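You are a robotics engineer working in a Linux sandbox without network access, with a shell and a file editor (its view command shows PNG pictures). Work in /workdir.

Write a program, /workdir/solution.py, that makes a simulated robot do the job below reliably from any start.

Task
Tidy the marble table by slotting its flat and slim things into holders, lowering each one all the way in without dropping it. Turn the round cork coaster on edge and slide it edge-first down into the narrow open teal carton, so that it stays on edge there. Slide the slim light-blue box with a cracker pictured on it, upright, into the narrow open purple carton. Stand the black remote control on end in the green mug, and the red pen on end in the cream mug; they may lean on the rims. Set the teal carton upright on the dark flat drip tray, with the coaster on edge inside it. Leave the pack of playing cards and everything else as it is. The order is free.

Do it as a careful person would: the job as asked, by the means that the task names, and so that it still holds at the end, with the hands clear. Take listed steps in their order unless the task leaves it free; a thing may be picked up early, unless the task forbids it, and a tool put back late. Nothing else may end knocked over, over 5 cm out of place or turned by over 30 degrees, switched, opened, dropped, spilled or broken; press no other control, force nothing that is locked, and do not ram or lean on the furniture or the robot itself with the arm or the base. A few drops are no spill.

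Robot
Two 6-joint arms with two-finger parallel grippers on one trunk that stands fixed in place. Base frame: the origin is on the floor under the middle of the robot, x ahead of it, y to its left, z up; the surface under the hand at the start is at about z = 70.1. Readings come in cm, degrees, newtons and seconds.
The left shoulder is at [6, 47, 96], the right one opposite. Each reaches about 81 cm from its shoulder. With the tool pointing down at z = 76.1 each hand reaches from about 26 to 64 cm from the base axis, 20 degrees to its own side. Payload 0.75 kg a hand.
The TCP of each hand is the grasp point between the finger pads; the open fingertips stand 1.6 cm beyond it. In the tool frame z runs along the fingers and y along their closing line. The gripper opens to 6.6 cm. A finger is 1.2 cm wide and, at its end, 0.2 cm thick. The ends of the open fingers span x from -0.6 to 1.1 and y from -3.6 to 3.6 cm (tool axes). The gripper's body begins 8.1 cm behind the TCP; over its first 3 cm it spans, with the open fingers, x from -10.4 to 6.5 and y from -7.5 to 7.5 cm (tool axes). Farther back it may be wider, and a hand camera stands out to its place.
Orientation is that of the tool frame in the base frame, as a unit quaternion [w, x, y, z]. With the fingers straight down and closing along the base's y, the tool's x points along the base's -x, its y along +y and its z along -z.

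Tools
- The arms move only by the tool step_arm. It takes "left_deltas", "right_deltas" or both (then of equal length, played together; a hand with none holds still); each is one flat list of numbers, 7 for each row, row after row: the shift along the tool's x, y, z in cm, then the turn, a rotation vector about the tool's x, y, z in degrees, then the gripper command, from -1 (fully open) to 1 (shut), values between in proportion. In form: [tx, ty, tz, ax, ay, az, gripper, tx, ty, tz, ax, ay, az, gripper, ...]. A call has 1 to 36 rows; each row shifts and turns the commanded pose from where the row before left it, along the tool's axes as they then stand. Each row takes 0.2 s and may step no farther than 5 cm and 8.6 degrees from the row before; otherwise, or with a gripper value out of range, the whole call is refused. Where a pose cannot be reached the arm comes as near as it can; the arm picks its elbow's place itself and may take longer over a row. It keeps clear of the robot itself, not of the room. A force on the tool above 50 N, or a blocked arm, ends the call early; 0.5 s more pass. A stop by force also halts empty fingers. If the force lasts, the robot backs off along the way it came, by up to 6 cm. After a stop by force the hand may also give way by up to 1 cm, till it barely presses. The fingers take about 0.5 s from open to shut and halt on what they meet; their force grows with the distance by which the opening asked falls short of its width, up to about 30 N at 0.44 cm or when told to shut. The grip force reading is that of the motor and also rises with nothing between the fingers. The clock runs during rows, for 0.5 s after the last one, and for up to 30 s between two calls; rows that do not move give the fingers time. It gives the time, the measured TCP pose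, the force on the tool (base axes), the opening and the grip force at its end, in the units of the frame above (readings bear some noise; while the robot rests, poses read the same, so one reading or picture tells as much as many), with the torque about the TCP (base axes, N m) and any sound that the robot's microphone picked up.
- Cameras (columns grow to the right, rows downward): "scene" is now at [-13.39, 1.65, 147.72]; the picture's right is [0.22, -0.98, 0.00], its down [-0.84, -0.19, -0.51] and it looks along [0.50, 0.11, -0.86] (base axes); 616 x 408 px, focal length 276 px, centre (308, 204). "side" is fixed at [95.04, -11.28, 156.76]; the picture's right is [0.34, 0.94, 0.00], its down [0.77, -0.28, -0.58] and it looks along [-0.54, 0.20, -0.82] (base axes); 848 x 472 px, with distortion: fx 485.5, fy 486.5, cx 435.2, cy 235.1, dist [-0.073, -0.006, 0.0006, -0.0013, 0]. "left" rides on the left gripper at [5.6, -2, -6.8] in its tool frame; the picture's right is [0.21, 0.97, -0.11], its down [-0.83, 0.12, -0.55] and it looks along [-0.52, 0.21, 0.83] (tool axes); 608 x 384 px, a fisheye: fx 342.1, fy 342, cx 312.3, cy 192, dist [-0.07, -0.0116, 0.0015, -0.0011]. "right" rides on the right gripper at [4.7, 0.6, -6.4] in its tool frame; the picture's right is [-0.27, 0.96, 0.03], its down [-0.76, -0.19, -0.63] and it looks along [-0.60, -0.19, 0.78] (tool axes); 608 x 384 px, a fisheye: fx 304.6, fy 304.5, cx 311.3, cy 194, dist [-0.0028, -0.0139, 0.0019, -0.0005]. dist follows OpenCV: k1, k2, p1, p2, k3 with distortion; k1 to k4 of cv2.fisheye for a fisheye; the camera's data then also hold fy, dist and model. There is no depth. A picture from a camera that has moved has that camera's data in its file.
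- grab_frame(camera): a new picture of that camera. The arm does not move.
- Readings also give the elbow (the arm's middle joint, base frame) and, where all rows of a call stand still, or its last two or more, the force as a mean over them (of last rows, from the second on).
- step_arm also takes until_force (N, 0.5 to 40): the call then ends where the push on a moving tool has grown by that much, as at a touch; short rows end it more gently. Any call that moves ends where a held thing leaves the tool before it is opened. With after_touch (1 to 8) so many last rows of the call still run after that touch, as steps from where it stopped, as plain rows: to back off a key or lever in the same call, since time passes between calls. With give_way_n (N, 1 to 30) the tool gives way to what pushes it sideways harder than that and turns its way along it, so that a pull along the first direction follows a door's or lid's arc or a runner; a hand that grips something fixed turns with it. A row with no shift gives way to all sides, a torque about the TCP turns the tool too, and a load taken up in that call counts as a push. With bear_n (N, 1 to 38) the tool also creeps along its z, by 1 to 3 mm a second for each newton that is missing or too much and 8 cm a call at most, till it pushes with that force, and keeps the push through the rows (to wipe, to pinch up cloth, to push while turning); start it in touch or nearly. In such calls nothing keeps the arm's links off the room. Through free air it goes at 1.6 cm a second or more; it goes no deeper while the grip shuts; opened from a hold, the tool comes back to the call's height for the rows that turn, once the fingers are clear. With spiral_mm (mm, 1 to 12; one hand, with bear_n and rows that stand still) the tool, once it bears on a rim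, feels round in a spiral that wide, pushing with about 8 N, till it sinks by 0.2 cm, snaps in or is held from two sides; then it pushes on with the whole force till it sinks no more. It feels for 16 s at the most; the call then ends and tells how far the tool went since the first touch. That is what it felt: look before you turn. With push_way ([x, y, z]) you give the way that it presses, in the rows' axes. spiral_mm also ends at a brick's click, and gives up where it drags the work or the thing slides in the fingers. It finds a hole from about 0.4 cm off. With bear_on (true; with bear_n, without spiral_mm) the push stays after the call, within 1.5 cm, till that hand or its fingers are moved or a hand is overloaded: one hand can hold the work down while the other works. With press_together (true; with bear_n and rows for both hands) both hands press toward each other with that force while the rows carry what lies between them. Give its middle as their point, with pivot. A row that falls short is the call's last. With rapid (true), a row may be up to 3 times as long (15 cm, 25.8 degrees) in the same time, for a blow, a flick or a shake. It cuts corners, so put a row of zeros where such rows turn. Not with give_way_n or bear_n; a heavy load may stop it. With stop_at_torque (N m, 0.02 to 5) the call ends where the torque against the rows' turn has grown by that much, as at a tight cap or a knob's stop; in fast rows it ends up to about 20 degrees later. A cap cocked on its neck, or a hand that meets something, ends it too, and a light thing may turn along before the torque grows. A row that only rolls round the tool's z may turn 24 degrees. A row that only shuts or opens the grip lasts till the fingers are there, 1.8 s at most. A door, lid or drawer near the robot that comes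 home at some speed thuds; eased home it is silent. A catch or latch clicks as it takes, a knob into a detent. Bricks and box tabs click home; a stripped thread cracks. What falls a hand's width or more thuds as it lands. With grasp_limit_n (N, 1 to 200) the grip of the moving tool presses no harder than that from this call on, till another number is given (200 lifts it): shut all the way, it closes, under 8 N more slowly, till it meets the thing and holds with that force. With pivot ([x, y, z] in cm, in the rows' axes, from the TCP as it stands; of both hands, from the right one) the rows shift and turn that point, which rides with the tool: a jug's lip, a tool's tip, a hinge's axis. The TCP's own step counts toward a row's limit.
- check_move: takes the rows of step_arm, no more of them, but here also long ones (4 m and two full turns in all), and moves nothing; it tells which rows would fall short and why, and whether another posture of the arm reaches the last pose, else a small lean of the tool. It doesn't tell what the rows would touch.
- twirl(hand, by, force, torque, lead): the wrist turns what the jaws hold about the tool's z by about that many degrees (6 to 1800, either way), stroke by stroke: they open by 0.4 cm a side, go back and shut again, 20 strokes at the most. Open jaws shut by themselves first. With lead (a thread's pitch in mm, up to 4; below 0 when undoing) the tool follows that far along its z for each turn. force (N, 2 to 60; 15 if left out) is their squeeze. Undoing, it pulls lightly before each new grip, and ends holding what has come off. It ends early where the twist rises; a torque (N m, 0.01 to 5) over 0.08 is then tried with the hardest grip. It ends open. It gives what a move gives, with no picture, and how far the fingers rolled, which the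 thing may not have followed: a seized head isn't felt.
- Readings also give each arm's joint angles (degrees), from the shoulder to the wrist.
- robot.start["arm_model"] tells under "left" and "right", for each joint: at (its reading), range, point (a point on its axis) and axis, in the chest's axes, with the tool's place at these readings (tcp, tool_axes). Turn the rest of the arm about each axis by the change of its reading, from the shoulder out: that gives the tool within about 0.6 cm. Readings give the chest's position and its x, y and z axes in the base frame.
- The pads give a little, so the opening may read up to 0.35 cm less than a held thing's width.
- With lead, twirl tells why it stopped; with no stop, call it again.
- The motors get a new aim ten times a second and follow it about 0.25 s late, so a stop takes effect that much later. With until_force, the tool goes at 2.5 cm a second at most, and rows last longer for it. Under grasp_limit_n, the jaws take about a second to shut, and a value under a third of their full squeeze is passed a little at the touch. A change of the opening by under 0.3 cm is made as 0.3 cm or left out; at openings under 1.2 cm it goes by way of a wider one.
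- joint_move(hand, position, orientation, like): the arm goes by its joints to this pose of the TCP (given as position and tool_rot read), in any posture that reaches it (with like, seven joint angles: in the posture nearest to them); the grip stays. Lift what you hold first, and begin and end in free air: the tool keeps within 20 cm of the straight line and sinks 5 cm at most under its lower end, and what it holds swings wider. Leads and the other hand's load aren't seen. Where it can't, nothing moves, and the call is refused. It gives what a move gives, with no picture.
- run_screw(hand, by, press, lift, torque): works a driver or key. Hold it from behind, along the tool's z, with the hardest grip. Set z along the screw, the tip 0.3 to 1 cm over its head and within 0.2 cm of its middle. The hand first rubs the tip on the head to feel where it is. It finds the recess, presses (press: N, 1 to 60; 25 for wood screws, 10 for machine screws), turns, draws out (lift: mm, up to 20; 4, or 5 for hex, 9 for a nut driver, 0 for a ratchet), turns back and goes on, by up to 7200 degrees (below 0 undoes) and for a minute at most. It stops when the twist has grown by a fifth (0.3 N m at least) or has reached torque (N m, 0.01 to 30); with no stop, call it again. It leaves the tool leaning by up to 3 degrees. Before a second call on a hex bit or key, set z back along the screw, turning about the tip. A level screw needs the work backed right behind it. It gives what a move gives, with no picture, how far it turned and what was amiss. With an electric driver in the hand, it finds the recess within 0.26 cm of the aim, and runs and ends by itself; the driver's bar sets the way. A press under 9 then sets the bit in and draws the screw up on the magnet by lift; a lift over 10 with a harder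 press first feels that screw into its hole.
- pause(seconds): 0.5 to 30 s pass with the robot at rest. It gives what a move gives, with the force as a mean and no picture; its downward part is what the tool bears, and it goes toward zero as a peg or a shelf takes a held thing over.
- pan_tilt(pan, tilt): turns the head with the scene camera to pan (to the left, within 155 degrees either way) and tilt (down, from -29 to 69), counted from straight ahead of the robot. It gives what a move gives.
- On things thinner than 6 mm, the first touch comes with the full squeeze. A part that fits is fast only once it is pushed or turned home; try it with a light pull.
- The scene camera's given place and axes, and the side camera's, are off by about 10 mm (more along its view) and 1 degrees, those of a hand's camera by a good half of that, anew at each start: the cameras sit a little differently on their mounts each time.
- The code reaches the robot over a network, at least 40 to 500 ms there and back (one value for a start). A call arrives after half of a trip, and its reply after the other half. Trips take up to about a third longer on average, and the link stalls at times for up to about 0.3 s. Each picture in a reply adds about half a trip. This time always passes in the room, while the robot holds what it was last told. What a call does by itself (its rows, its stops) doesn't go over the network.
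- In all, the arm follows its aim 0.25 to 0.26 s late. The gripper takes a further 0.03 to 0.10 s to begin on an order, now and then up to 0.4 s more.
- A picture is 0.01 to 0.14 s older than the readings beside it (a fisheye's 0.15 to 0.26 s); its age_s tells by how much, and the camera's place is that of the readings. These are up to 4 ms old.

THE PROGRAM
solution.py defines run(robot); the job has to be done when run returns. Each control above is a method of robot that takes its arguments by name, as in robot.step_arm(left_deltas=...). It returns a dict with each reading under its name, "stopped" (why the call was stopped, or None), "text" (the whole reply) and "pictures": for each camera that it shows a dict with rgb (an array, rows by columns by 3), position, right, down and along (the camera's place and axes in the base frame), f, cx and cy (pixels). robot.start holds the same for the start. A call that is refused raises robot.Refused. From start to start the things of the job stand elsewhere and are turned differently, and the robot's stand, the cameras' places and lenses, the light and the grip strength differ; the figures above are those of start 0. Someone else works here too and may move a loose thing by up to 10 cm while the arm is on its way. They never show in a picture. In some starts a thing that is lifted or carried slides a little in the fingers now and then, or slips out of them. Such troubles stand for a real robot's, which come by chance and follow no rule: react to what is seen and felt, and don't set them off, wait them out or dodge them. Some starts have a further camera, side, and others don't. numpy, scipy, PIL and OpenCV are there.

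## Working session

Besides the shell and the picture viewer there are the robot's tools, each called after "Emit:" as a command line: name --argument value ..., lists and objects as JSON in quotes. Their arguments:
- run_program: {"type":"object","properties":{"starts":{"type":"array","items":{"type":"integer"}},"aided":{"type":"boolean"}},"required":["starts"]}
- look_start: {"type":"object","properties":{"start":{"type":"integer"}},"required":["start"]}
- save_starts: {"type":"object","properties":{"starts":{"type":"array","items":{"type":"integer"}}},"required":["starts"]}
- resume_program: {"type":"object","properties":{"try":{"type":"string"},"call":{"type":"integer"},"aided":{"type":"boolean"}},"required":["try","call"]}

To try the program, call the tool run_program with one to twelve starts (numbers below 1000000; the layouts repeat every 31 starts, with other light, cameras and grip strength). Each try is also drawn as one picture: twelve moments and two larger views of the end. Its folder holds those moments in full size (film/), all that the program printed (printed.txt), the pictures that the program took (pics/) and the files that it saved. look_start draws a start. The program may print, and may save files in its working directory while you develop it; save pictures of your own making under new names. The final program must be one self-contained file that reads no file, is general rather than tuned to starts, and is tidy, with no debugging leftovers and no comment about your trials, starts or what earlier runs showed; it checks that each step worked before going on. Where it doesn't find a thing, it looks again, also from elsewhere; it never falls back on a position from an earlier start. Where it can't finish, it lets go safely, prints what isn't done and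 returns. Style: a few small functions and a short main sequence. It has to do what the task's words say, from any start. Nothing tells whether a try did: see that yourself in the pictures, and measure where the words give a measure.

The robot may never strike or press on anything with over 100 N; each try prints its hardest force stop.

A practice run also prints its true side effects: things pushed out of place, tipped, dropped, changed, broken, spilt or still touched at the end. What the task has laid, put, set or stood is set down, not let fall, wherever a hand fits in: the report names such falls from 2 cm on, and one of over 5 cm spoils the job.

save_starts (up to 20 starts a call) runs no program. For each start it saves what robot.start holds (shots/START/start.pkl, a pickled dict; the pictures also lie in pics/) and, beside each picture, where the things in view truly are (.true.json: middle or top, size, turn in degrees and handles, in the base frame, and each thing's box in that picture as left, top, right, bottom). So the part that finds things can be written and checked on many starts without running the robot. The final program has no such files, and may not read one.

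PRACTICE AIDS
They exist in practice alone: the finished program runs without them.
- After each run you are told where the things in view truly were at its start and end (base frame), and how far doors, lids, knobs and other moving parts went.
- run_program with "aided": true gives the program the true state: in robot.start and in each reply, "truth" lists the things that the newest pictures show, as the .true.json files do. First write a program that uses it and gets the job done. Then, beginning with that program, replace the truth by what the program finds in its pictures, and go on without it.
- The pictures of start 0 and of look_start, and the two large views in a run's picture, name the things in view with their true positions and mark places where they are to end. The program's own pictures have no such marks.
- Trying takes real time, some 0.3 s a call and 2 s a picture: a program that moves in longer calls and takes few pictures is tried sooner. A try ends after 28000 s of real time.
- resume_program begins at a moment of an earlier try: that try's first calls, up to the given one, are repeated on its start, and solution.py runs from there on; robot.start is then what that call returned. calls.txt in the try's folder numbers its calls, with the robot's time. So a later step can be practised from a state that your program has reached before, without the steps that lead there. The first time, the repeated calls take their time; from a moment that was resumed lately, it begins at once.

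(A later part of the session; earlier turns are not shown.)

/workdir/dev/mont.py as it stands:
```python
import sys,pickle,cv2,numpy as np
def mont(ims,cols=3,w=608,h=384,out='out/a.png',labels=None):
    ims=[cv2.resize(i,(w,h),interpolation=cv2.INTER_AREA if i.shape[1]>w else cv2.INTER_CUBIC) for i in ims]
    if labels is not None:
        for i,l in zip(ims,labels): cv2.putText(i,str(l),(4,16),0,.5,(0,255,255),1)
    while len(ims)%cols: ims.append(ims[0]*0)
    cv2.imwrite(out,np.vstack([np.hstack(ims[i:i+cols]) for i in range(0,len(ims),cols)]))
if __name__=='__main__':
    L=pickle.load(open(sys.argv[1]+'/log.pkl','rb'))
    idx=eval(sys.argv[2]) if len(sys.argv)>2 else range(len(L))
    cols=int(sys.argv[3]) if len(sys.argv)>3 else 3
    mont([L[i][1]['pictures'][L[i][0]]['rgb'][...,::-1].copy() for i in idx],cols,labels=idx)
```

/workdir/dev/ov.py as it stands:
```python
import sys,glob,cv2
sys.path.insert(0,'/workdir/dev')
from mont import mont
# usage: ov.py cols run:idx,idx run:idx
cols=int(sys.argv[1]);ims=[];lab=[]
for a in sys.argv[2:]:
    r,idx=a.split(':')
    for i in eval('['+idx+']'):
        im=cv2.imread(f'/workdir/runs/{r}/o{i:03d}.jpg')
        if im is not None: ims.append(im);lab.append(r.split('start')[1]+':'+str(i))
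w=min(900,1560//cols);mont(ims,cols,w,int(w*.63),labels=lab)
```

Emit:
run_program --starts '[9,132,139,135,127,141,142,143,144,145,146,147]' --aided true

```text
start 9: the program ran to its end; ended at 731 s after 356 calls; force stops 0; side effects: none; picture: runs/043_start9/film.png
truly, at the start (base frame, cm): remote control middle [31.7, -11.7, 70.4], turned -170.0 degrees; mug top [38.4, -29.5, 70.2], turned 91.0 degrees; pen middle [28.3, 15.6, 70.0], turned -78.0 degrees; mug top [56.9, -15.1, 70.2], turned 118.0 degrees; coaster middle [41.6, 23.8, 77.2], turned -90.0 degrees; tea carton top [47.0, 9.4, 69.8], turned -85.0 degrees; cracker box middle [38.8, 39.4, 75.7], turned -135.0 degrees; tea carton top [41.6, 23.8, 69.8], turned 0.0 degrees; peppermint tea box middle [47.0, 9.4, 73.2], turned -85.0 degrees; drip tray middle [60.7, 10.3, 70.3], turned -87.0 degrees; pack of cards middle [40.3, -9.2, 79.9], turned -90.0 degrees; berry tea box middle [41.6, 23.8, 73.2], turned 0.0 degrees; mug middle [43.6, -9.2, 74.3], turned 0.0 degrees; embossed glass middle [52.4, 43.0, 74.9], turned -16.0 degrees; embossed glass middle [62.6, 30.1, 74.9], turned -2.0 degrees; mug middle [56.1, -13.5, 74.3], turned 118.0 degrees
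truly, at the end (base frame, cm): remote control middle [38.5, -29.2, 79.0], turned -161.0 degrees; mug top [38.4, -29.5, 70.2], turned 91.0 degrees; pen middle [56.1, -13.1, 76.9], turned 127.0 degrees; mug top [56.9, -15.1, 70.2], turned 118.0 degrees; coaster middle [57.2, 13.2, 74.8], turned 178.0 degrees; tea carton top [59.1, 13.4, 70.1], turned -85.0 degrees; cracker box middle [41.6, 23.4, 75.9], turned -91.0 degrees; peppermint tea box middle [59.1, 13.4, 73.5], turned -85.0 degrees; drip tray middle [60.7, 10.3, 70.3], turned -87.0 degrees; embossed glass middle [48.7, 58.7, 74.9], turned -130.0 degrees
Setback: the left arm stopped: out of reach.
Setback: the cream mug is not where it was.
Setback: the pen cannot be put in as it is held.

start 132: the program ran to its end; ended at 674 s after 298 calls; force stops 0; side effects: none; picture: runs/043_start132/film.png
truly, at the start (base frame, cm): remote control middle [22.7, -15.4, 72.1], turned -179.0 degrees; pen middle [28.0, 5.0, 71.7], turned -143.0 degrees; mug top [55.6, -10.0, 71.9], turned 138.0 degrees; coaster middle [33.6, 24.8, 78.9], turned -84.0 degrees; tea carton top [39.8, 6.4, 71.5], turned 82.0 degrees; cracker box middle [22.8, 37.5, 77.4], turned 177.0 degrees; tea carton top [33.6, 24.8, 71.5], turned 6.0 degrees; peppermint tea box middle [39.8, 6.4, 74.9], turned 82.0 degrees; drip tray middle [60.3, 21.0, 72.0], turned 27.0 degrees; pack of cards middle [35.5, -8.2, 81.6], turned -84.0 degrees; berry tea box middle [33.6, 24.8, 74.9], turned 6.0 degrees; mug middle [38.7, -7.9, 76.0], turned 6.0 degrees; embossed glass middle [55.6, 36.2, 76.5], turned 56.0 degrees; embossed glass middle [49.7, 45.8, 76.5], turned -12.0 degrees; mug middle [38.2, -26.2, 76.0], turned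 157.0 degrees; mug middle [54.3, -8.8, 76.0], turned 138.0 degrees
truly, at the end (base frame, cm): remote control middle [40.1, -27.0, 80.7], turned -128.0 degrees; mug top [39.9, -26.9, 71.9], turned 157.0 degrees; pen middle [54.6, -9.7, 77.7], turned -51.0 degrees; mug top [55.6, -10.0, 71.9], turned 138.0 degrees; coaster middle [58.1, 23.3, 76.5], turned -175.0 degrees; tea carton top [58.8, 21.5, 71.8], turned 25.0 degrees; cracker box middle [33.9, 24.9, 77.7], turned -84.0 degrees; tea carton top [33.6, 24.8, 71.5], turned 6.0 degrees; peppermint tea box middle [58.8, 21.5, 75.2], turned 25.0 degrees; drip tray middle [60.3, 21.0, 72.0], turned 27.0 degrees; embossed glass middle [44.8, 63.1, 76.5], turned -72.0 degrees
truly, parts that move: tea box flap turns from 0 (shut) to 160 (open) degrees: 80 at the start, 80 to 80 on the way, 80 at the end

start 139: the program ran to its end; ended at 562 s after 268 calls; force stops 0; side effects: none; picture: runs/043_start139/film.png
truly, at the start (base frame, cm): remote control middle [28.7, -3.4, 71.2], turned -157.0 degrees; mug top [31.7, -23.6, 71.0], turned -138.0 degrees; pen middle [28.7, 15.8, 70.8], turned 76.0 degrees; mug top [55.2, -6.5, 71.0], turned 92.0 degrees; coaster middle [40.1, 34.7, 78.1], turned -87.0 degrees; cracker box middle [29.1, 47.1, 76.6], turned 122.0 degrees; tea carton top [40.1, 34.7, 70.6], turned 3.0 degrees; peppermint tea box middle [44.1, 18.5, 74.1], turned 89.0 degrees; drip tray middle [67.9, 23.7, 71.1], turned 8.0 degrees; pack of cards middle [40.4, 1.7, 80.9], turned -87.0 degrees; mug middle [43.6, 1.9, 75.1], turned 3.0 degrees; berry tea box middle [40.1, 34.7, 74.1], turned 3.0 degrees; mug middle [30.4, -24.8, 75.1], turned -138.0 degrees; mug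 middle [55.1, -4.7, 75.1], turned 92.0 degrees; embossed glass middle [52.8, 55.0, 75.4], turned 27.0 degrees; embossed glass middle [59.9, 41.2, 75.4], turned 78.0 degrees
truly, at the end (base frame, cm): remote control middle [31.7, -23.5, 79.8], turned 43.0 degrees; mug top [31.7, -23.6, 71.0], turned -138.0 degrees; pen middle [54.2, -6.8, 76.9], turned -152.0 degrees; mug top [55.2, -6.5, 71.0], turned 92.0 degrees; coaster middle [65.5, 26.9, 75.7], turned 94.0 degrees; tea carton top [65.8, 24.9, 70.9], turned -172.0 degrees; cracker box middle [40.3, 34.5, 76.9], turned 93.0 degrees; peppermint tea box middle [65.8, 24.9, 74.4], turned -172.0 degrees; drip tray middle [67.9, 23.7, 71.1], turned 8.0 degrees; embossed glass middle [51.2, 71.3, 75.4], turned -55.0 degrees
truly, parts that move: tea box flap turns from 0 (shut) to 160 (open) degrees: 79.9 at the start, 79.9 to 79.9 on the way, 79.9 at the end

start 135: the program ran to its end; ended at 685 s after 337 calls; force stops 0; side effects: none; picture: runs/043_start135/film.png
truly, at the start (base frame, cm): remote control middle [22.4, -3.9, 71.6], turned -178.0 degrees; pen middle [24.8, 12.9, 71.3], turned -153.0 degrees; mug top [53.7, -9.0, 71.5], turned 74.0 degrees; coaster middle [36.8, 26.0, 78.3], turned -91.0 degrees; cracker box middle [39.6, 48.6, 76.8], turned 42.0 degrees; tea carton top [36.8, 26.0, 71.0], turned -1.0 degrees; peppermint tea box middle [40.1, 5.1, 74.4], turned 103.0 degrees; drip tray middle [62.2, 13.2, 71.5], turned 12.0 degrees; pack of cards middle [34.9, -7.0, 81.3], turned -91.0 degrees; mug middle [38.2, -7.0, 75.5], turned -1.0 degrees; embossed glass middle [50.7, 38.2, 76.2], turned -6.0 degrees; berry tea box middle [36.8, 26.0, 74.4], turned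 -1.0 degrees; embossed glass middle [59.9, 32.4, 76.2], turned -35.0 degrees; mug middle [54.2, -7.3, 75.5], turned 74.0 degrees; mug middle [36.0, -28.4, 75.5], turned -74.0 degrees; embossed glass middle [58.5, 51.7, 76.2], turned -62.0 degrees
truly, at the end (base frame, cm): remote control middle [35.5, -26.8, 80.2], turned -24.0 degrees; mug top [35.5, -26.7, 71.5], turned -74.0 degrees; pen middle [53.5, -9.9, 77.2], turned 78.0 degrees; mug top [53.7, -9.0, 71.5], turned 74.0 degrees; coaster middle [60.6, 16.3, 75.9], turned 175.0 degrees; tea carton top [60.4, 14.3, 71.3], turned -169.0 degrees; cracker box middle [37.2, 26.1, 77.1], turned -91.0 degrees; tea carton top [36.9, 26.0, 71.0], turned -1.0 degrees; peppermint tea box middle [60.4, 14.3, 74.7], turned -169.0 degrees; drip tray middle [62.2, 13.2, 71.5], turned 12.0 degrees; embossed glass middle [48.6, 63.2, 76.2], turned -133.0 degrees
truly, parts that move: tea box flap turns from 0 (shut) to 160 (open) degrees: 80 at the start, 80 to 80 on the way, 80 at the end
Setback: the teal carton or the load has shifted.
Setback: the teal carton has been moved.

start 127: the program ran to its end; ended at 626 s after 278 calls; force stops 0; side effects: none; picture: runs/043_start127/film.png
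truly, at the start (base frame, cm): remote control middle [26.8, -12.9, 70.8], turned 178.0 degrees; pen middle [35.9, 8.3, 70.5], turned -106.0 degrees; coaster middle [44.1, 22.9, 77.6], turned -93.0 degrees; tea carton top [48.4, 4.5, 70.2], turned 79.0 degrees; cracker box middle [32.4, 32.3, 76.1], turned -88.0 degrees; tea carton top [44.1, 22.9, 70.2], turned -3.0 degrees; peppermint tea box middle [48.4, 4.5, 73.6], turned 79.0 degrees; drip tray middle [64.0, 10.2, 70.7], turned 84.0 degrees; pack of cards middle [41.0, -10.0, 80.5], turned -93.0 degrees; berry tea box middle [44.1, 22.9, 73.6], turned -3.0 degrees; mug middle [44.3, -10.2, 74.7], turned -3.0 degrees; mug middle [51.3, -19.9, 74.7], turned -13.0 degrees; embossed glass middle [67.5, 30.2, 75.4], turned -21.0 degrees; embossed glass middle [63.1, 45.4, 75.4], turned -75.0 degrees; mug middle [37.1, -36.2, 74.7], turned -173.0 degrees; embossed glass middle [52.5, 57.7, 75.4], turned -64.0 degrees
truly, at the end (base frame, cm): remote control middle [38.8, -35.8, 79.4], turned -145.0 degrees; pen middle [51.3, -21.1, 77.4], turned -47.0 degrees; coaster middle [62.1, 5.9, 75.1], turned -115.0 degrees; tea carton top [63.4, 7.1, 70.5], turned 120.0 degrees; cracker box middle [44.3, 22.8, 76.4], turned 88.0 degrees; tea carton top [44.1, 22.8, 70.2], turned -3.0 degrees; peppermint tea box middle [63.4, 7.1, 73.9], turned 120.0 degrees; drip tray middle [64.0, 10.2, 70.7], turned 84.0 degrees

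start 141: the program ran to its end; ended at 815 s after 359 calls; force stops 1, the hardest at 64 N; side effects: none; picture: runs/043_start141/film.png
truly, at the start (base frame, cm): remote control middle [30.3, -12.7, 71.7], turned -175.0 degrees; mug top [40.9, -33.0, 71.5], turned 173.0 degrees; pen middle [29.1, 5.6, 71.3], turned 106.0 degrees; mug top [62.5, -12.9, 71.5], turned 109.0 degrees; coaster middle [40.4, 23.8, 78.3], turned -83.0 degrees; tea carton top [45.6, 9.3, 71.1], turned 116.0 degrees; cracker box middle [30.9, 40.4, 76.9], turned 167.0 degrees; tea carton top [40.4, 23.8, 71.1], turned 7.0 degrees; peppermint tea box middle [45.6, 9.3, 74.4], turned 116.0 degrees; drip tray middle [64.1, 15.9, 71.6], turned -156.0 degrees; pack of cards middle [42.8, -9.2, 81.3], turned -83.0 degrees; mug middle [46.0, -8.8, 75.6], turned 7.0 degrees; berry tea box middle [40.4, 23.8, 74.4], turned 7.0 degrees; mug middle [39.1, -32.8, 75.6], turned 173.0 degrees; mug middle [62.0, -11.2, 75.6], turned 109.0 degrees; embossed glass middle [48.0, 46.6, 76.2], turned -56.0 degrees
truly, at the end (base frame, cm): remote control middle [41.2, -33.8, 80.3], turned -39.0 degrees; mug top [40.9, -33.0, 71.5], turned 173.0 degrees; pen middle [63.3, -12.7, 77.4], turned 175.0 degrees; mug top [62.5, -12.9, 71.5], turned 109.0 degrees; coaster middle [61.5, 18.4, 76.0], turned 108.0 degrees; tea carton top [62.2, 16.6, 71.4], turned -157.0 degrees; cracker box middle [40.4, 23.4, 77.1], turned 97.0 degrees; tea carton top [40.3, 23.6, 71.1], turned 6.0 degrees; peppermint tea box middle [62.2, 16.6, 74.7], turned -157.0 degrees; drip tray middle [64.1, 15.9, 71.6], turned -156.0 degrees; embossed glass middle [43.0, 59.5, 76.2], turned -36.0 degrees
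Setback: the cream mug is not where it was.
Setback: the pen cannot be put in as it is held.
Setback: the pen has been moved.

start 142: the program ran to its end; ended at 560 s after 284 calls; force stops 0; side effects: none; picture: runs/043_start142/film.png
truly, at the start (base frame, cm): remote control middle [25.4, -12.0, 71.5], turned -5.0 degrees; mug top [31.7, -34.6, 71.4], turned -12.0 degrees; pen middle [31.4, 18.9, 71.2], turned -39.0 degrees; mug top [52.7, -10.6, 71.4], turned 106.0 degrees; coaster middle [41.6, 27.9, 78.4], turned -94.0 degrees; tea carton top [33.1, 8.0, 71.0], turned -2.0 degrees; cracker box middle [39.8, 53.4, 76.9], turned -88.0 degrees; tea carton top [41.6, 27.9, 71.0], turned -4.0 degrees; peppermint tea box middle [33.1, 8.0, 74.4], turned -2.0 degrees; drip tray middle [65.3, 14.6, 71.4], turned 82.0 degrees; pack of cards middle [37.6, -4.9, 81.1], turned -94.0 degrees; mug middle [40.9, -5.1, 75.4], turned -4.0 degrees; mug middle [52.2, -8.9, 75.4], turned 106.0 degrees; berry tea box middle [41.6, 27.9, 74.4], turned -4.0 degrees; embossed glass middle [57.1, 47.1, 76.1], turned 30.0 degrees; folded paper middle [63.4, -12.6, 71.2], its own corners [[63.8, -6.3, 72.0], [62.2, -18.8, 70.7], [63.0, -18.9, 70.7], [64.4, -6.3, 72.0]], 100% lying open
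truly, at the end (base frame, cm): remote control middle [32.6, -35.0, 80.1], turned 173.0 degrees; mug top [31.7, -34.6, 71.4], turned -12.0 degrees; pen middle [52.7, -9.7, 77.2], turned 81.0 degrees; coaster middle [63.3, 12.8, 75.9], turned 162.0 degrees; tea carton top [65.0, 13.1, 71.3], turned 105.0 degrees; cracker box middle [41.6, 27.7, 77.2], turned -95.0 degrees; tea carton top [41.6, 27.7, 71.0], turned -5.0 degrees; peppermint tea box middle [65.0, 13.1, 74.7], turned 105.0 degrees; drip tray middle [65.3, 14.6, 71.4], turned 82.0 degrees

start 143: the program ran to its end; ended at 619 s after 291 calls; force stops 0; side effects: none; picture: runs/043_start143/film.png
truly, at the start (base frame, cm): remote control middle [26.2, -3.2, 72.2], turned 179.0 degrees; pen middle [35.3, 15.8, 71.8], turned -156.0 degrees; mug top [56.2, -11.6, 72.0], turned 10.0 degrees; coaster middle [38.1, 25.3, 79.3], turned -85.0 degrees; tea carton top [44.3, 7.0, 71.6], turned 168.0 degrees; cracker box middle [25.8, 40.0, 77.7], turned 162.0 degrees; tea carton top [38.1, 25.3, 71.6], turned 5.0 degrees; peppermint tea box middle [44.3, 7.0, 75.2], turned 168.0 degrees; drip tray middle [67.5, 15.8, 72.1], turned 111.0 degrees; pack of cards middle [39.5, -7.7, 81.8], turned -85.0 degrees; embossed glass middle [49.6, 46.9, 76.2], turned -22.0 degrees; mug middle [42.8, -7.4, 76.1], turned 5.0 degrees; berry tea box middle [38.1, 25.3, 75.2], turned 5.0 degrees; embossed glass middle [44.1, 58.8, 76.2], turned -74.0 degrees; embossed glass middle [66.0, 36.5, 76.2], turned 72.0 degrees; mug middle [43.1, -26.4, 76.1], turned 47.0 degrees
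truly, at the end (base frame, cm): remote control middle [41.9, -28.0, 80.8], turned 146.0 degrees; mug top [41.9, -27.7, 72.0], turned 47.0 degrees; pen middle [55.5, -11.1, 77.9], turned -50.0 degrees; coaster middle [65.1, 16.1, 76.8], turned -163.0 degrees; tea carton top [66.7, 17.1, 71.9], turned 122.0 degrees; cracker box middle [38.6, 25.4, 78.0], turned -84.0 degrees; peppermint tea box middle [66.7, 17.1, 75.5], turned 122.0 degrees; drip tray middle [67.5, 15.8, 72.1], turned 111.0 degrees; embossed glass middle [44.1, 58.8, 76.2], turned -74.0 degrees
truly, parts that move: bottle flip cap turns from 0 (shut) to 150 (open) degrees: 128 at the start, 128 to 128 on the way, 128 at the end
Setback: the pen or the load has shifted.

start 144: the program ran to its end; ended at 657 s after 282 calls; force stops 0; side effects: none; picture: runs/043_start144/film.png
truly, at the start (base frame, cm): remote control middle [33.9, -13.3, 70.9], turned 13.0 degrees; mug top [40.6, -32.7, 70.7], turned 102.0 degrees; pen middle [32.9, 3.9, 70.5], turned -156.0 degrees; mug top [60.6, -11.5, 70.7], turned -1.0 degrees; coaster middle [42.0, 27.9, 78.1], turned -84.0 degrees; tea carton top [48.2, 11.9, 70.3], turned -30.0 degrees; cracker box middle [38.5, 47.3, 76.5], turned 96.0 degrees; tea carton top [42.0, 27.9, 70.3], turned 6.0 degrees; peppermint tea box middle [48.2, 11.9, 73.9], turned -30.0 degrees; drip tray middle [67.4, 18.8, 70.8], turned -83.0 degrees; pack of cards middle [44.2, -5.0, 80.4], turned -84.0 degrees; mug middle [47.4, -4.7, 74.8], turned 6.0 degrees; embossed glass middle [51.5, 43.4, 75.4], turned -60.0 degrees; berry tea box middle [42.0, 27.9, 73.9], turned 6.0 degrees; embossed glass middle [62.0, 38.0, 75.4], turned 63.0 degrees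; mug middle [62.3, -11.5, 74.8], turned -1.0 degrees
truly, at the end (base frame, cm): remote control middle [40.2, -33.0, 79.5], turned 24.0 degrees; mug top [40.6, -32.7, 70.7], turned 102.0 degrees; pen middle [59.6, -11.5, 76.7], turned -148.0 degrees; coaster middle [63.8, 20.0, 75.5], turned -115.0 degrees; tea carton top [65.7, 20.3, 70.6], turned -83.0 degrees; cracker box middle [41.4, 27.9, 76.8], turned -82.0 degrees; tea carton top [41.9, 27.8, 70.3], turned 6.0 degrees; peppermint tea box middle [65.7, 20.3, 74.2], turned -83.0 degrees; drip tray middle [67.4, 18.8, 70.8], turned -83.0 degrees; embossed glass middle [46.5, 66.1, 75.4], turned -114.0 degrees
truly, parts that move: bottle flip cap turns from 0 (shut) to 150 (open) degrees: 128 at the start, 128 to 128 on the way, 128 at the end
Setback: the pen or the load has shifted.

start 145: the program ran to its end; ended at 738 s after 346 calls; force stops 0; side effects: none; picture: runs/043_start145/film.png
truly, at the start (base frame, cm): remote control middle [27.6, -17.2, 70.7], turned -1.0 degrees; mug top [40.9, -26.7, 70.5], turned -100.0 degrees; pen middle [30.7, -4.5, 70.3], turned 167.0 degrees; coaster middle [41.9, 20.0, 77.8], turned -93.0 degrees; tea carton top [40.2, 5.5, 70.1], turned 93.0 degrees; cracker box middle [34.7, 44.3, 76.2], turned -38.0 degrees; tea carton top [41.9, 20.0, 70.1], turned -3.0 degrees; peppermint tea box middle [40.2, 5.5, 73.6], turned 93.0 degrees; drip tray middle [59.6, 6.7, 70.6], turned -85.0 degrees; pack of cards middle [38.5, -12.8, 80.3], turned -93.0 degrees; mug middle [41.8, -13.0, 74.6], turned -3.0 degrees; berry tea box middle [41.9, 20.0, 73.6], turned -3.0 degrees; embossed glass middle [55.9, 34.1, 74.6], turned 3.0 degrees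; mug middle [40.6, -28.5, 74.6], turned -100.0 degrees; embossed glass middle [65.5, 26.8, 74.6], turned -2.0 degrees; mug middle [56.3, -23.4, 74.6], turned 177.0 degrees
truly, at the end (base frame, cm): remote control middle [41.0, -27.1, 79.3], turned 142.0 degrees; mug top [40.9, -26.7, 70.5], turned -100.0 degrees; pen middle [58.6, -22.8, 76.4], turned 68.0 degrees; coaster middle [56.2, 7.3, 75.2], turned -127.0 degrees; tea carton top [57.9, 7.8, 70.4], turned 94.0 degrees; cracker box middle [41.8, 19.8, 76.5], turned 85.0 degrees; peppermint tea box middle [57.9, 7.8, 73.9], turned 94.0 degrees; drip tray middle [59.6, 6.7, 70.6], turned -85.0 degrees
Setback: the cream mug is not where it was.
Setback: the pen cannot be put in as it is held.

start 146: the program ran to its end; ended at 661 s after 279 calls; force stops 0; side effects: none; picture: runs/043_start146/film.png
truly, at the start (base frame, cm): remote control middle [27.3, -14.6, 71.3], turned 175.0 degrees; mug top [43.5, -37.4, 71.1], turned 19.0 degrees; pen middle [29.8, 15.1, 70.9], turned -73.0 degrees; mug top [59.6, -12.6, 71.1], turned 123.0 degrees; coaster middle [40.6, 23.7, 78.2], turned -87.0 degrees; tea carton top [39.0, 6.1, 70.7], turned -78.0 degrees; cracker box middle [42.6, 34.3, 76.7], turned 162.0 degrees; tea carton top [40.6, 23.7, 70.7], turned 3.0 degrees; peppermint tea box middle [39.0, 6.1, 74.2], turned -78.0 degrees; drip tray middle [64.9, 12.6, 71.2], turned -146.0 degrees; pack of cards middle [41.0, -9.4, 80.9], turned -87.0 degrees; mug middle [44.3, -9.2, 75.2], turned 3.0 degrees; berry tea box middle [40.6, 23.7, 74.2], turned 3.0 degrees; mug middle [58.7, -11.0, 75.2], turned 123.0 degrees; mug middle [45.2, -36.8, 75.2], turned 19.0 degrees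; embossed glass middle [56.4, 40.9, 75.8], turned -6.0 degrees
truly, at the end (base frame, cm): remote control middle [43.5, -37.3, 79.9], turned -166.0 degrees; mug top [43.5, -37.4, 71.1], turned 19.0 degrees; pen middle [60.4, -11.9, 77.0], turned 25.0 degrees; mug top [59.6, -12.6, 71.1], turned 123.0 degrees; coaster middle [64.0, 14.0, 75.7], turned 138.0 degrees; tea carton top [63.9, 12.2, 71.0], turned 9.0 degrees; cracker box middle [40.9, 23.7, 77.0], turned 94.0 degrees; tea carton top [40.6, 23.7, 70.7], turned 3.0 degrees; peppermint tea box middle [63.9, 12.2, 74.5], turned 9.0 degrees; drip tray middle [64.9, 12.6, 71.2], turned -146.0 degrees; embossed glass middle [46.2, 61.6, 75.8], turned -59.0 degrees

start 147: the program ran to its end; ended at 663 s after 313 calls; force stops 0; side effects: none; picture: runs/043_start147/film.png
truly, at the start (base frame, cm): remote control middle [22.8, -10.0, 71.6], turned -7.0 degrees; mug top [29.9, -33.0, 71.5], turned -162.0 degrees; pen middle [24.9, 11.5, 71.3], turned 70.0 degrees; mug top [52.3, -12.2, 71.5], turned 18.0 degrees; coaster middle [39.5, 25.9, 78.8], turned -91.0 degrees; tea carton top [37.7, 10.8, 71.1], turned 64.0 degrees; cracker box middle [37.8, 37.1, 77.2], turned 12.0 degrees; peppermint tea box middle [37.7, 10.8, 74.6], turned 64.0 degrees; drip tray middle [63.8, 11.8, 71.5], turned -171.0 degrees; pack of cards middle [37.5, -7.0, 81.1], turned -91.0 degrees; mug middle [40.7, -7.1, 75.5], turned -1.0 degrees; mug middle [54.0, -11.6, 75.5], turned 18.0 degrees; berry tea box middle [39.5, 25.9, 74.6], turned -1.0 degrees; embossed glass middle [66.2, 31.3, 75.8], turned -30.0 degrees; mug middle [28.2, -33.5, 75.5], turned -162.0 degrees; folded paper middle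 [63.6, -13.2, 71.3], its own corners [[63.7, -6.8, 72.0], [62.9, -19.5, 70.8], [63.6, -19.5, 70.8], [64.3, -6.9, 72.0]], 100% lying open
truly, at the end (base frame, cm): remote control middle [29.9, -33.2, 80.2], turned -170.0 degrees; mug top [29.9, -33.0, 71.5], turned -162.0 degrees; pen middle [51.4, -11.7, 77.3], turned 129.0 degrees; coaster middle [62.4, 13.4, 76.2], turned 127.0 degrees; tea carton top [62.2, 11.5, 71.4], turned 177.0 degrees; cracker box middle [39.7, 25.8, 77.5], turned 90.0 degrees; peppermint tea box middle [62.2, 11.5, 74.9], turned 177.0 degrees; drip tray middle [63.8, 11.8, 71.5], turned -171.0 degrees; embossed glass middle [50.1, 62.5, 75.8], turned -88.0 degrees
Setback: the teal carton or the load has shifted.
Setback: the remote does not show where it should.
```

```bash
cd /workdir && export OMP_NUM_THREADS=1 && cat dev/n.sh dev/hooks.py | head -80; grep -n -i -E "force|stop" runs/043_start141/calls.txt | cut -c1-250 | head; grep -n -i -E "^touch" runs/043_start141/notes.txt | cut -c1-200 | head -20
```

```text
#!/bin/bash
# notes without moves
grep -v "^         move" /workdir/runs/$1/notes.txt | sed 's/  */ /g; s/\[ /[/g; s/ \]/]/g; s/-0\. /0 /g; s/\b0\. /0 /g' | cut -c1-190
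import pickle,time,traceback
exec(open('/workdir/dev/truth.py').read())
LOG=[];SAVE_LOG=True
class Tap:
    def __init__(s,r): s.r=r;s.last=None
    def __getattr__(s,k): return getattr(s.r,k)
    def grab_frame(s,camera): s.last=s.r.grab_frame(camera=camera);return s.last
def state(w):
    d={k:v for k,v in w.__dict__.items() if k not in('robot','views','belief','clutter')};d['mean']=w.belief.mean;d['cov']=w.belief.cov;d['bits']=np.packbits(w.clutter)
    return pickle.dumps(d)
def NOTE(*a): print(*a,file=open('notes.txt','a'))
def TRACE(w,name,view,fit,proof,pose,std):
    if name in w.lost: NOTE('      try',name,place(w.parent(name)@pose,SHAPES[name].middle)[0].round(1),'sup %.2f share %.2f match %.2f'%(fit.support,fit.share,fit.match))
_init=World.__init__
def init(w,robot):
    for c in ('left','right','scene'):
        if c not in robot.start['pictures']: r=robot.grab_frame(camera=c);robot.start['pictures'][c]=r['pictures'][c];robot.start['truth']=r.get('truth',[])
    _init(w,Tap(robot));globals()['W']=w
World.__init__=init
_look=World.look
TN={'remote':'remote control','teal carton':'peppermint tea box','purple carton':'berry tea box'}
G=None
def look(w,camera):
    global G
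    st=state(w);K=dict(w.known);B={k:w.middle(k) for k in K}
    seen=_look(w,camera);r=w.robot.last;i=len(LOG);LOG.append(0)
    p=dict(r['pictures'][camera]);cv2.imwrite(f'o{i:03d}.jpg',overlay(w,camera,p,seen))
    if SAVE_LOG: p['rgb']=cv2.imencode('.png',p['rgb'])[1];pickle.dump((camera,p,st,r.get('truth')),open(f'l{i:03d}.pkl','wb'))
    if i==13 and 'truth' in r: G=align(w,true_poses(w.robot.start['truth']))
    tr=[f'NEW {k} {(w.middle(k)-B.get(k,0)).round(1)}' for k in w.known if K.get(k) is not w.known[k] and k not in w.inside]
    for n,side in w.held.items():
        for t in r.get('truth',[]):
            if t['name']==TN.get(n,n):
                c=place(inv(G@w.tool(side)),np.array([t['centre']]))[0];e=place(inv(w.tool(side))@w.body(n),SHAPES[n].middle*[0,0,1])[0]
                tr.append(f"T:{c.round(1)} err {(c-e).round(1)} tilt {t['tilt']} z{t['foot_top_z'][0]}")
    NOTE(f'  pic {i}',camera[0],round(w.reply['time_s']),' '.join(n[:4]+('*' if n in w.held else '') for n in SHAPES if n in seen),'LOST' if w.lost else '',w.lost or '',*tr)
    return seen
World.look=look
_follow=Arm.follow
def follow(a,path,**o):
    _follow(a,path,**o);m=a.joints()-a.wanted
    NOTE('         move',a.side[0],len(path),'to',a.wanted.round(0),'miss',(tool_pose(a.side,a.joints())-tool_pose(a.side,a.wanted))[:3,3].round(2),'w',a.width())
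Arm.follow=follow
def wrapf(n):
    f=globals()[n]
    def g(*a,**k):
        NOTE('>',n,*[x for x in a if isinstance(x,str)])
        try: return f(*a,**k)
        except Setback as e: NOTE('! SETBACK',n,e);raise
    globals()[n]=g
for n in ('pick','push','slot_in','set_down','let_go','survey'): wrapf(n)
155:touch 3.924 3.96 0.1 None
158:touch 3.899 3.88 0.4 None
161:touch 3.874 3.88 0.2 None
164:touch 3.849 3.88 0.3 None
167:touch 3.824 3.79 0.1 None
170:touch 3.799 3.81 0.1 None
173:touch 3.774 3.81 0.1 None
176:touch 3.749 3.72 0.4 None
179:touch 3.724 3.72 0.8 None
182:touch 3.699 3.74 0.1 None
185:touch 3.674 3.71 1.1 None
188:touch 3.649 3.62 5.1 None
```

```bash
cd /workdir && for s in 9 141 145; do echo == $s; dev/n.sh 043_start$s | grep -n -B12 -A8 "cream mug is not" | cut -c1-170; done
```

```text
== 9
162-> slot_in pen
163- pic 86 l 502 LOST {'cream mug'} T:[-2.6 0.3 3.] err [0.5 0.3 0.] tilt 75 z81.2
164- try cream mug [36.3 67.5 74.5] sup 0.62 share 0.87 match 0.19
165- try cream mug [33.2 64.6 74.5] sup 0.38 share 0.90 match 0.11
166- try cream mug [36.4 67.3 74.5] sup 0.62 share 0.87 match 0.19
167- pic 87 s 502 coas gree crac purp teal crea remo tray T:[-2.6 0.3 3.] err [0.5 0.3 0.] tilt 75 z81.2
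168- pic 88 l 508 T:[-2.7 0.1 3.1] err [0.4 0.1 0.1] tilt 79 z87.2
169- pic 89 s 508 coas gree crac purp teal crea remo pen* tray T:[-2.8 0.1 3.1] err [0.1 0 0.2] tilt 79 z87.2
170- pic 90 l 518 LOST {'cream mug'} T:[-3. 0.2 2.5] err [-0.1 0.1 -0.4] tilt 42 z85.8
171- try cream mug [36. 67.4 74.5] sup 0.49 share 1.00 match 0.03
172- try cream mug [36. 67.4 74.5] sup 0.49 share 1.00 match 0.04
173- pic 91 s 518 coas gree crac purp teal crea remo pen* tray T:[-3. 0.2 2.6] err [-0.1 0.1 -0.] tilt 42 z85.8
174:! SETBACK slot_in the cream mug is not where it was
175- pic 92 s 518 coas gree crac purp teal remo pen* tray LOST {'cream mug'} T:[-3. 0.2 2.6] err [-0.1 0.1 -0.] tilt 42 z85.8
176-> survey
177- try cream mug [49.7 22. 74.5] sup 0.00 share 0.00 match 0.00
178- pic 93 l 526 crac purp LOST {'cream mug'} T:[-2.8 0.4 2.7] err [0.2 0.3 0.] tilt 33 z96.2
179- pic 94 l 530 tray LOST {'cream mug'} T:[-2.9 0.3 2.7] err [0 0.3 0.1] tilt 24 z97.9
180- try cream mug [40.2 21.1 74.5] sup 0.00 share 0.00 match 0.00
181- pic 95 l 533 gree LOST {'cream mug'} T:[-2.8 0.3 2.7] err [0.1 0.2 0.] tilt 52 z88.5
182- try cream mug [56.8 -15.6 74.5] sup 0.82 share 0.60 match 0.58
== 141
163- try cream mug [25.8 63.5 75.6] sup 0.33 share 0.75 match 0.27
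164- try cream mug [29. 67.2 75.6] sup 0.50 share 0.78 match 0.30
165- pic 86 s 544 gree crac purp teal crea remo pen* tray T:[-2.7 0.2 3.4] err [-0.3 0.2 -0.2] tilt 73 z80.4
166- pic 87 l 548 pen* LOST {'cream mug'} T:[-2.7 0.2 3.4] err [-0.2 0.1 -0.3] tilt 65 z84.0
167- try cream mug [27.9 65.6 75.6] sup 0.44 share 0.90 match 0.28
168- try cream mug [27.3 64.9 75.6] sup 0.42 share 0.89 match 0.27
169- pic 88 s 548 gree crac purp teal crea remo pen* tray T:[-2.7 0.1 3.5] err [-0.2 0 -0.2] tilt 65 z84.0
170- pic 89 l 556 LOST {'cream mug'} T:[-2.6 -0.3 3.5] err [-0.1 -0.4 -0.1] tilt 53 z86.6
171- try cream mug [25.9 67.7 75.6] sup 0.21 share 0.77 match 0.00
172- try cream mug [29.2 81.9 75.6] sup 0.08 share 0.21 match -0.07
173- try cream mug [25.9 67.7 75.6] sup 0.25 share 0.80 match -0.01
174- pic 90 s 556 gree crac purp teal crea remo pen* tray T:[-2.6 -0.2 3.7] err [0 -0.2 0.3] tilt 53 z86.6
175:! SETBACK slot_in the cream mug is not where it was
176- pic 91 s 556 gree crac purp teal remo pen* tray LOST {'cream mug'} T:[-2.6 -0.3 3.7] err [0 -0.2 0.3] tilt 53 z86.6
177-> survey
178- try cream mug [63.4 -13.1 75.6] sup 0.88 share 1.00 match 0.98
179- try cream mug [61.4 -9.2 75.6] sup 0.69 share 1.00 match 0.98
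180- try cream mug [67.9 -21.1 75.6] sup 0.18 share 1.00 match 0.49
181- pic 92 l 565 gree crac purp crea pen* tray NEW cream mug [35.2 -79.6 0.2] T:[-2.9 -0.1 3.7] err [-0.1 0 0.2] tilt 48 z91.0
182- pic 93 l 568 crac purp crea pen* T:[-2.9 -0.1 3.6] err [-0.1 0 0.1] tilt 54 z91.1
183- pic 94 l 572 coas purp teal crea pen* tray T:[-2.9 0 3.7] err [-0.1 0 0.2] tilt 37 z94.1
== 145
149- pic 80 l 485 pen 
150-confirm pen True [0 0 0 0 0 0.] [0 -0.1 0.3 0.2 0 0.]
151- pic 81 l 488 pen* T:[-3.4 -0.1 1.2] err [-0.1 -0.1 0.] tilt 3 z69.7
152-{'pen'}
153- pic 82 l 493 pen* T:[-3.3 -0.1 1.2] err [-0.1 -0.1 -0.] tilt 3 z82.4
154-> slot_in pen
155- pic 83 l 507 purp pen* T:[-2.6 0 1.4] err [0.7 0 0.1] tilt 71 z84.5
156- pic 84 s 507 gree crac purp teal crea remo pen* tray T:[-2.4 -0.1 1.6] err [0.8 0 0.5] tilt 71 z84.5
157- pic 85 l 513 pen* T:[-2.9 -0.4 1.4] err [0.4 -0.3 0.2] tilt 58 z92.8
158- pic 86 s 513 gree crac purp teal crea remo pen* tray T:[-2.8 -0.2 1.4] err [0.4 -0.1 0.3] tilt 58 z92.8
159- pic 87 l 520 pen* tray LOST {'cream mug'} T:[-3.3 -0.1 1.] err [-0.1 -0.1 -0.2] tilt 8 z94.0
160- pic 88 s 520 gree crac purp teal crea remo pen* tray T:[-3.3 -0.2 1.] err [-0.1 -0.2 -0.1] tilt 8 z94.0
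161:! SETBACK slot_in the cream mug is not where it was
162- pic 89 s 520 gree crac purp teal remo pen* tray LOST {'cream mug'} T:[-3.3 -0.1 1.] err [-0.1 -0.2 -0.1] tilt 8 z94.0
163-> survey
164- pic 90 l 529 crac purp pen* LOST {'cream mug'} T:[-3.2 -0.2 1.] err [-0.1 -0.3 -0.2] tilt 1 z98.6
165- try cream mug [57.6 -23.8 74.8] sup 0.80 share 0.66 match 0.66
166- try cream mug [56.6 -19.9 74.8] sup 0.73 share 0.67 match 0.61
167- try cream mug [59.3 3.2 74.8] sup 0.12 share 0.49 match -0.13
168- pic 91 l 534 coas teal crea pen* tray NEW cream mug [19.9 -87.8 0.1] T:[-3.4 -0.2 1.] err [-0.2 -0.2 -0.1] tilt 11 z94.4
169- pic 92 l 537 crac purp T:[-3.2 -0.1 0.9] err [0 -0.1 -0.3] tilt 23 z90.8
```

```bash
cd /workdir && export OMP_NUM_THREADS=1 && for s in 9 141 145; do dev/n.sh 043_start$s | head -22 | cut -c1-220 | grep -v try | head -16; done; python3 dev/ov.py 2 043_start9:0 043_start141:0 043_start145:0 043_start141:87; dev/n.sh 043_start141 | tail -70 | grep -v try | cut -c1-150; grep -n -i -E " N|block" runs/043_start141/calls.txt | head -5; head -5 runs/043_start141/calls.txt
```

```text
 pic 0 s 3 coas gree crac teal crea remo pen tray NEW coaster [40.7 23.9 78.] NEW green mug [38.1 -30.3 75.1] NEW cracker box [37.8 39.5 76.4] NEW teal carton [46.1 9.3 74.] NEW cream mug [3
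 pic 1 l 3 coas crac teal tray LOST {'cream mug'}
 pic 2 r 3 coas gree purp teal remo tray LOST {'cream mug'} NEW purple carton [41.7 23.9 73.2]
> survey
 pic 3 l 18 coas crac purp teal tray LOST {'cream mug'}
 pic 4 l 23 coas gree crac purp teal remo pen tray LOST {'cream mug'}
 pic 5 l 30 crac LOST {'cream mug'}
 pic 6 l 37 gree teal remo pen tray LOST {'cream mug'}
 pic 7 l 44 coas crac purp teal tray LOST {'cream mug'}
 pic 8 r 58 gree remo LOST {'cream mug'}
 pic 9 r 63 gree teal remo pen tray LOST {'cream mug'}
 pic 10 r 67 gree teal remo pen tray LOST {'cream mug'}
 pic 11 r 70 coas gree crac purp teal tray LOST {'cream mug'}
 pic 12 r 74 coas gree crac purp teal remo tray LOST {'cream mug'}
 pic 13 s 83 coas gree crac purp teal crea remo pen tray 
PLAN teal carton left 1.1 Plan False
 pic 0 s 3 coas gree crac teal crea remo pen tray NEW coaster [41.6 23.4 77.7] NEW green mug [41.6 -34.8 74.8] NEW cracker box [32.1 40.3 76.] NEW teal carton [46.7 8.7 73.7] NEW cream mug [
 pic 1 l 3 coas crac purp teal remo tray NEW purple carton [41.6 24. 73.8]
 pic 2 r 3 gree purp teal NEW purple carton [1. -1.6 0.1]
> survey
 pic 3 l 21 coas crac purp remo pen tray LOST {'cream mug'} NEW purple carton [-1.2 1.5 0.1]
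 pic 4 l 25 coas crac purp teal remo pen tray LOST {'cream mug'}
 pic 5 l 32 tray LOST {'cream mug'}
 pic 6 l 40 coas gree purp teal remo pen tray LOST {'cream mug'}
 pic 7 l 46 coas crac purp teal tray LOST {'cream mug'}
 pic 8 r 59 gree teal tray LOST {'cream mug'}
 pic 9 r 65 gree remo tray LOST {'cream mug'}
 pic 10 r 69 gree remo tray LOST {'cream mug'}
 pic 11 r 73 coas gree purp teal remo tray LOST {'cream mug'}
 pic 12 r 77 gree remo pen LOST {'cream mug'}
 pic 13 s 86 coas gree crac teal crea remo pen tray 
PLAN teal carton left 1.5 Plan False
 pic 0 s 3 coas gree teal crea pen tray NEW coaster [41.8 18.1 78.2] NEW green mug [40.5 -29.1 75.3] NEW teal carton [39.8 3.6 74.2] NEW cream mug [37.8 62.6 75.3] NEW pen [29.8 -6.4 70.9] N
 pic 1 l 3 coas tray 
 pic 2 r 3 gree teal 
> survey
 pic 3 l 18 coas crac purp teal pen tray LOST {'cream mug'} NEW cracker box [34.6 43.2 76.4] NEW purple carton [41.7 19. 73.9]
 pic 4 l 22 coas crac purp teal pen tray LOST {'cream mug'}
 pic 5 l 28 coas crac purp LOST {'cream mug'}
 pic 6 l 35 gree purp teal remo pen tray LOST {'cream mug'} NEW remote [27.2 -18.4 70.8]
 pic 7 l 43 LOST {'cream mug'}
 pic 8 r 54 gree purp teal tray LOST {'cream mug'}
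 pic 9 r 60 gree remo pen LOST {'cream mug'}
 pic 10 r 64 gree teal tray LOST {'cream mug'}
 pic 11 r 69 teal remo pen tray LOST {'cream mug'}
 pic 12 r 74 coas gree purp teal remo tray LOST {'cream mug'}
 pic 13 s 82 coas gree crac purp teal crea remo pen tray 
PLAN teal carton left 1.1 Plan False
 pic 85 l 544 pen* LOST {'cream mug'} T:[-2.6 0.3 3.4] err [0 0.2 -0.2] tilt 73 z80.4
 pic 86 s 544 gree crac purp teal crea remo pen* tray T:[-2.7 0.2 3.4] err [-0.3 0.2 -0.2] tilt 73 z80.4
 pic 87 l 548 pen* LOST {'cream mug'} T:[-2.7 0.2 3.4] err [-0.2 0.1 -0.3] tilt 65 z84.0
 pic 88 s 548 gree crac purp teal crea remo pen* tray T:[-2.7 0.1 3.5] err [-0.2 0 -0.2] tilt 65 z84.0
 pic 89 l 556 LOST {'cream mug'} T:[-2.6 -0.3 3.5] err [-0.1 -0.4 -0.1] tilt 53 z86.6
 pic 90 s 556 gree crac purp teal crea remo pen* tray T:[-2.6 -0.2 3.7] err [0 -0.2 0.3] tilt 53 z86.6
! SETBACK slot_in the cream mug is not where it was
 pic 91 s 556 gree crac purp teal remo pen* tray LOST {'cream mug'} T:[-2.6 -0.3 3.7] err [0 -0.2 0.3] tilt 53 z86.6
> survey
 pic 92 l 565 gree crac purp crea pen* tray NEW cream mug [35.2 -79.6 0.2] T:[-2.9 -0.1 3.7] err [-0.1 0 0.2] tilt 48 z91.0
 pic 93 l 568 crac purp crea pen* T:[-2.9 -0.1 3.6] err [-0.1 0 0.1] tilt 54 z91.1
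 pic 94 l 572 coas purp teal crea pen* tray T:[-2.9 0 3.7] err [-0.1 0 0.2] tilt 37 z94.1
 pic 95 l 576 gree purp T:[-2.8 0 3.7] err [-0.1 0 0.2] tilt 51 z94.1
 pic 96 l 581 coas teal crea pen* tray T:[-2.8 0 3.8] err [0 0 0.3] tilt 38 z87.3
 pic 97 r 597 gree crea remo tray T:[-2.6 -0.2 3.6] err [0.2 -0.2 0.1] tilt 34 z101.5
 pic 98 r 602 gree crea remo T:[-2.6 -0.2 3.6] err [0.2 -0.2 0.1] tilt 34 z101.5
 pic 99 r 608 gree teal crea tray T:[-2.6 -0.2 3.6] err [0.2 -0.2 0.1] tilt 34 z101.5
 pic 100 r 614 gree purp crea remo tray T:[-2.6 -0.2 3.6] err [0.2 -0.2 0.1] tilt 34 z101.5
 pic 101 r 621 coas crac purp teal tray T:[-2.6 -0.2 3.6] err [0.2 -0.2 0.1] tilt 34 z101.5
 pic 102 s 632 gree crac purp teal remo pen* tray T:[-2.7 -0.2 3.6] err [0.1 -0.2 0.1] tilt 34 z101.5
> slot_in pen
! SETBACK slot_in the pen cannot be put in as it is held
> set_down pen
> let_go pen
! SETBACK let_go the left arm stopped: stopped in row 1 (left hand): the force on the tool passed its limit at 64 N (the readings are from after the s
! SETBACK set_down the left arm stopped: stopped in row 1 (left hand): the force on the tool passed its limit at 64 N (the readings are from after the
PLAN pen right 0.3 Plan False
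> pick pen
 pic 103 r 678 crac purp pen 
! SETBACK pick the pen has been moved
PLAN pen right 0.6 Plan False
> pick pen
 pic 104 r 713 crac purp pen 
 pic 105 r 718 crac purp pen tray 
confirm pen True [-0.1 0 -0.1 0.1 0.2 0.1] [2.5 0.6 3.2 -0.4 0.4 -0.4]
 pic 106 r 724 crac purp pen 
confirm pen True [0 0 0 0.1 0.4 0.1] [0 0 0 0.3 0.2 0.1]
 pic 107 r 730 crac purp pen 
confirm pen True [-0.1 0 -0.1 0.1 0.4 0.2] [0.3 0.1 0.2 0.2 0.9 -0.3]
 pic 108 r 734 pen* T:[-2.2 0.3 3.4] err [0 0.3 0.1] tilt 18 z70.6
{'pen'}
 pic 109 r 740 purp pen* tray T:[-2. 0.3 3.5] err [0.2 0.2 0.1] tilt 18 z82.5
> slot_in pen
 pic 110 r 749 crea pen* tray T:[-2.1 -0.4 3.2] err [0.1 -0.4 -0.1] tilt 88 z84.2
 pic 111 r 764 coas crac purp teal pen* tray T:[-2.3 -0.1 3.4] err [-0.2 -0.1 0.] tilt 91 z85.3
 pic 112 l 764 coas purp teal crea pen* tray T:[-2.3 -0.1 3.3] err [-0.2 -0.2 -0.1] tilt 91 z85.3
confirm cream mug True [-0.1 -0.1 -0.1 0.8 -0.4 0.9] [-11.1 0 7.8 0.4 -0.5 0.2]
 pic 113 r 771 coas crac purp teal pen* tray T:[-2.4 -0.2 3.4] err [-0.3 -0.3 -0.1] tilt 90 z82.2
 pic 114 l 771 coas purp teal crea pen* tray T:[-2.3 -0.3 3.4] err [-0.3 -0.4 -0.1] tilt 90 z82.2
confirm cream mug True [0 0 0 0 -0.3 0.2] [-0.2 0 0.1 0 -0.3 -0.1]
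 pic 115 r 779 coas crac purp teal pen* tray T:[-2.3 -0.3 3.3] err [-0.2 -0.4 -0.2] tilt 89 z78.6
 pic 116 l 779 coas purp teal crea pen* tray T:[-2.3 -0.3 3.3] err [-0.2 -0.4 -0.1] tilt 89 z78.6
confirm cream mug True [0 0 0 0.1 0.1 0.1] [-5.5 0.2 4. -0.2 0.4 0.4]
 pic 117 r 785 coas purp teal pen* tray T:[-2.3 -0.3 3.4] err [-0.2 -0.4 -0.1] tilt 89 z72.4
 pic 118 l 785 coas purp teal crea pen* tray T:[-2.3 -0.3 3.3] err [-0.1 -0.4 -0.2] tilt 89 z72.4
confirm cream mug True [0.1 0 0 0 0.2 0.2] [-0.5 0.3 0.3 -0.6 1. -0.1]
> let_go pen cream mug
 pic 119 l 795 coas purp teal crea pen tray 
 pic 120 s 815 gree crac purp teal crea remo tray 
1 0.9 s joint_move
2 1.9 s joint_move
3 3.1 s pan_tilt
4 3.4 s grab_frame
5 5.2 s grab_frame
```

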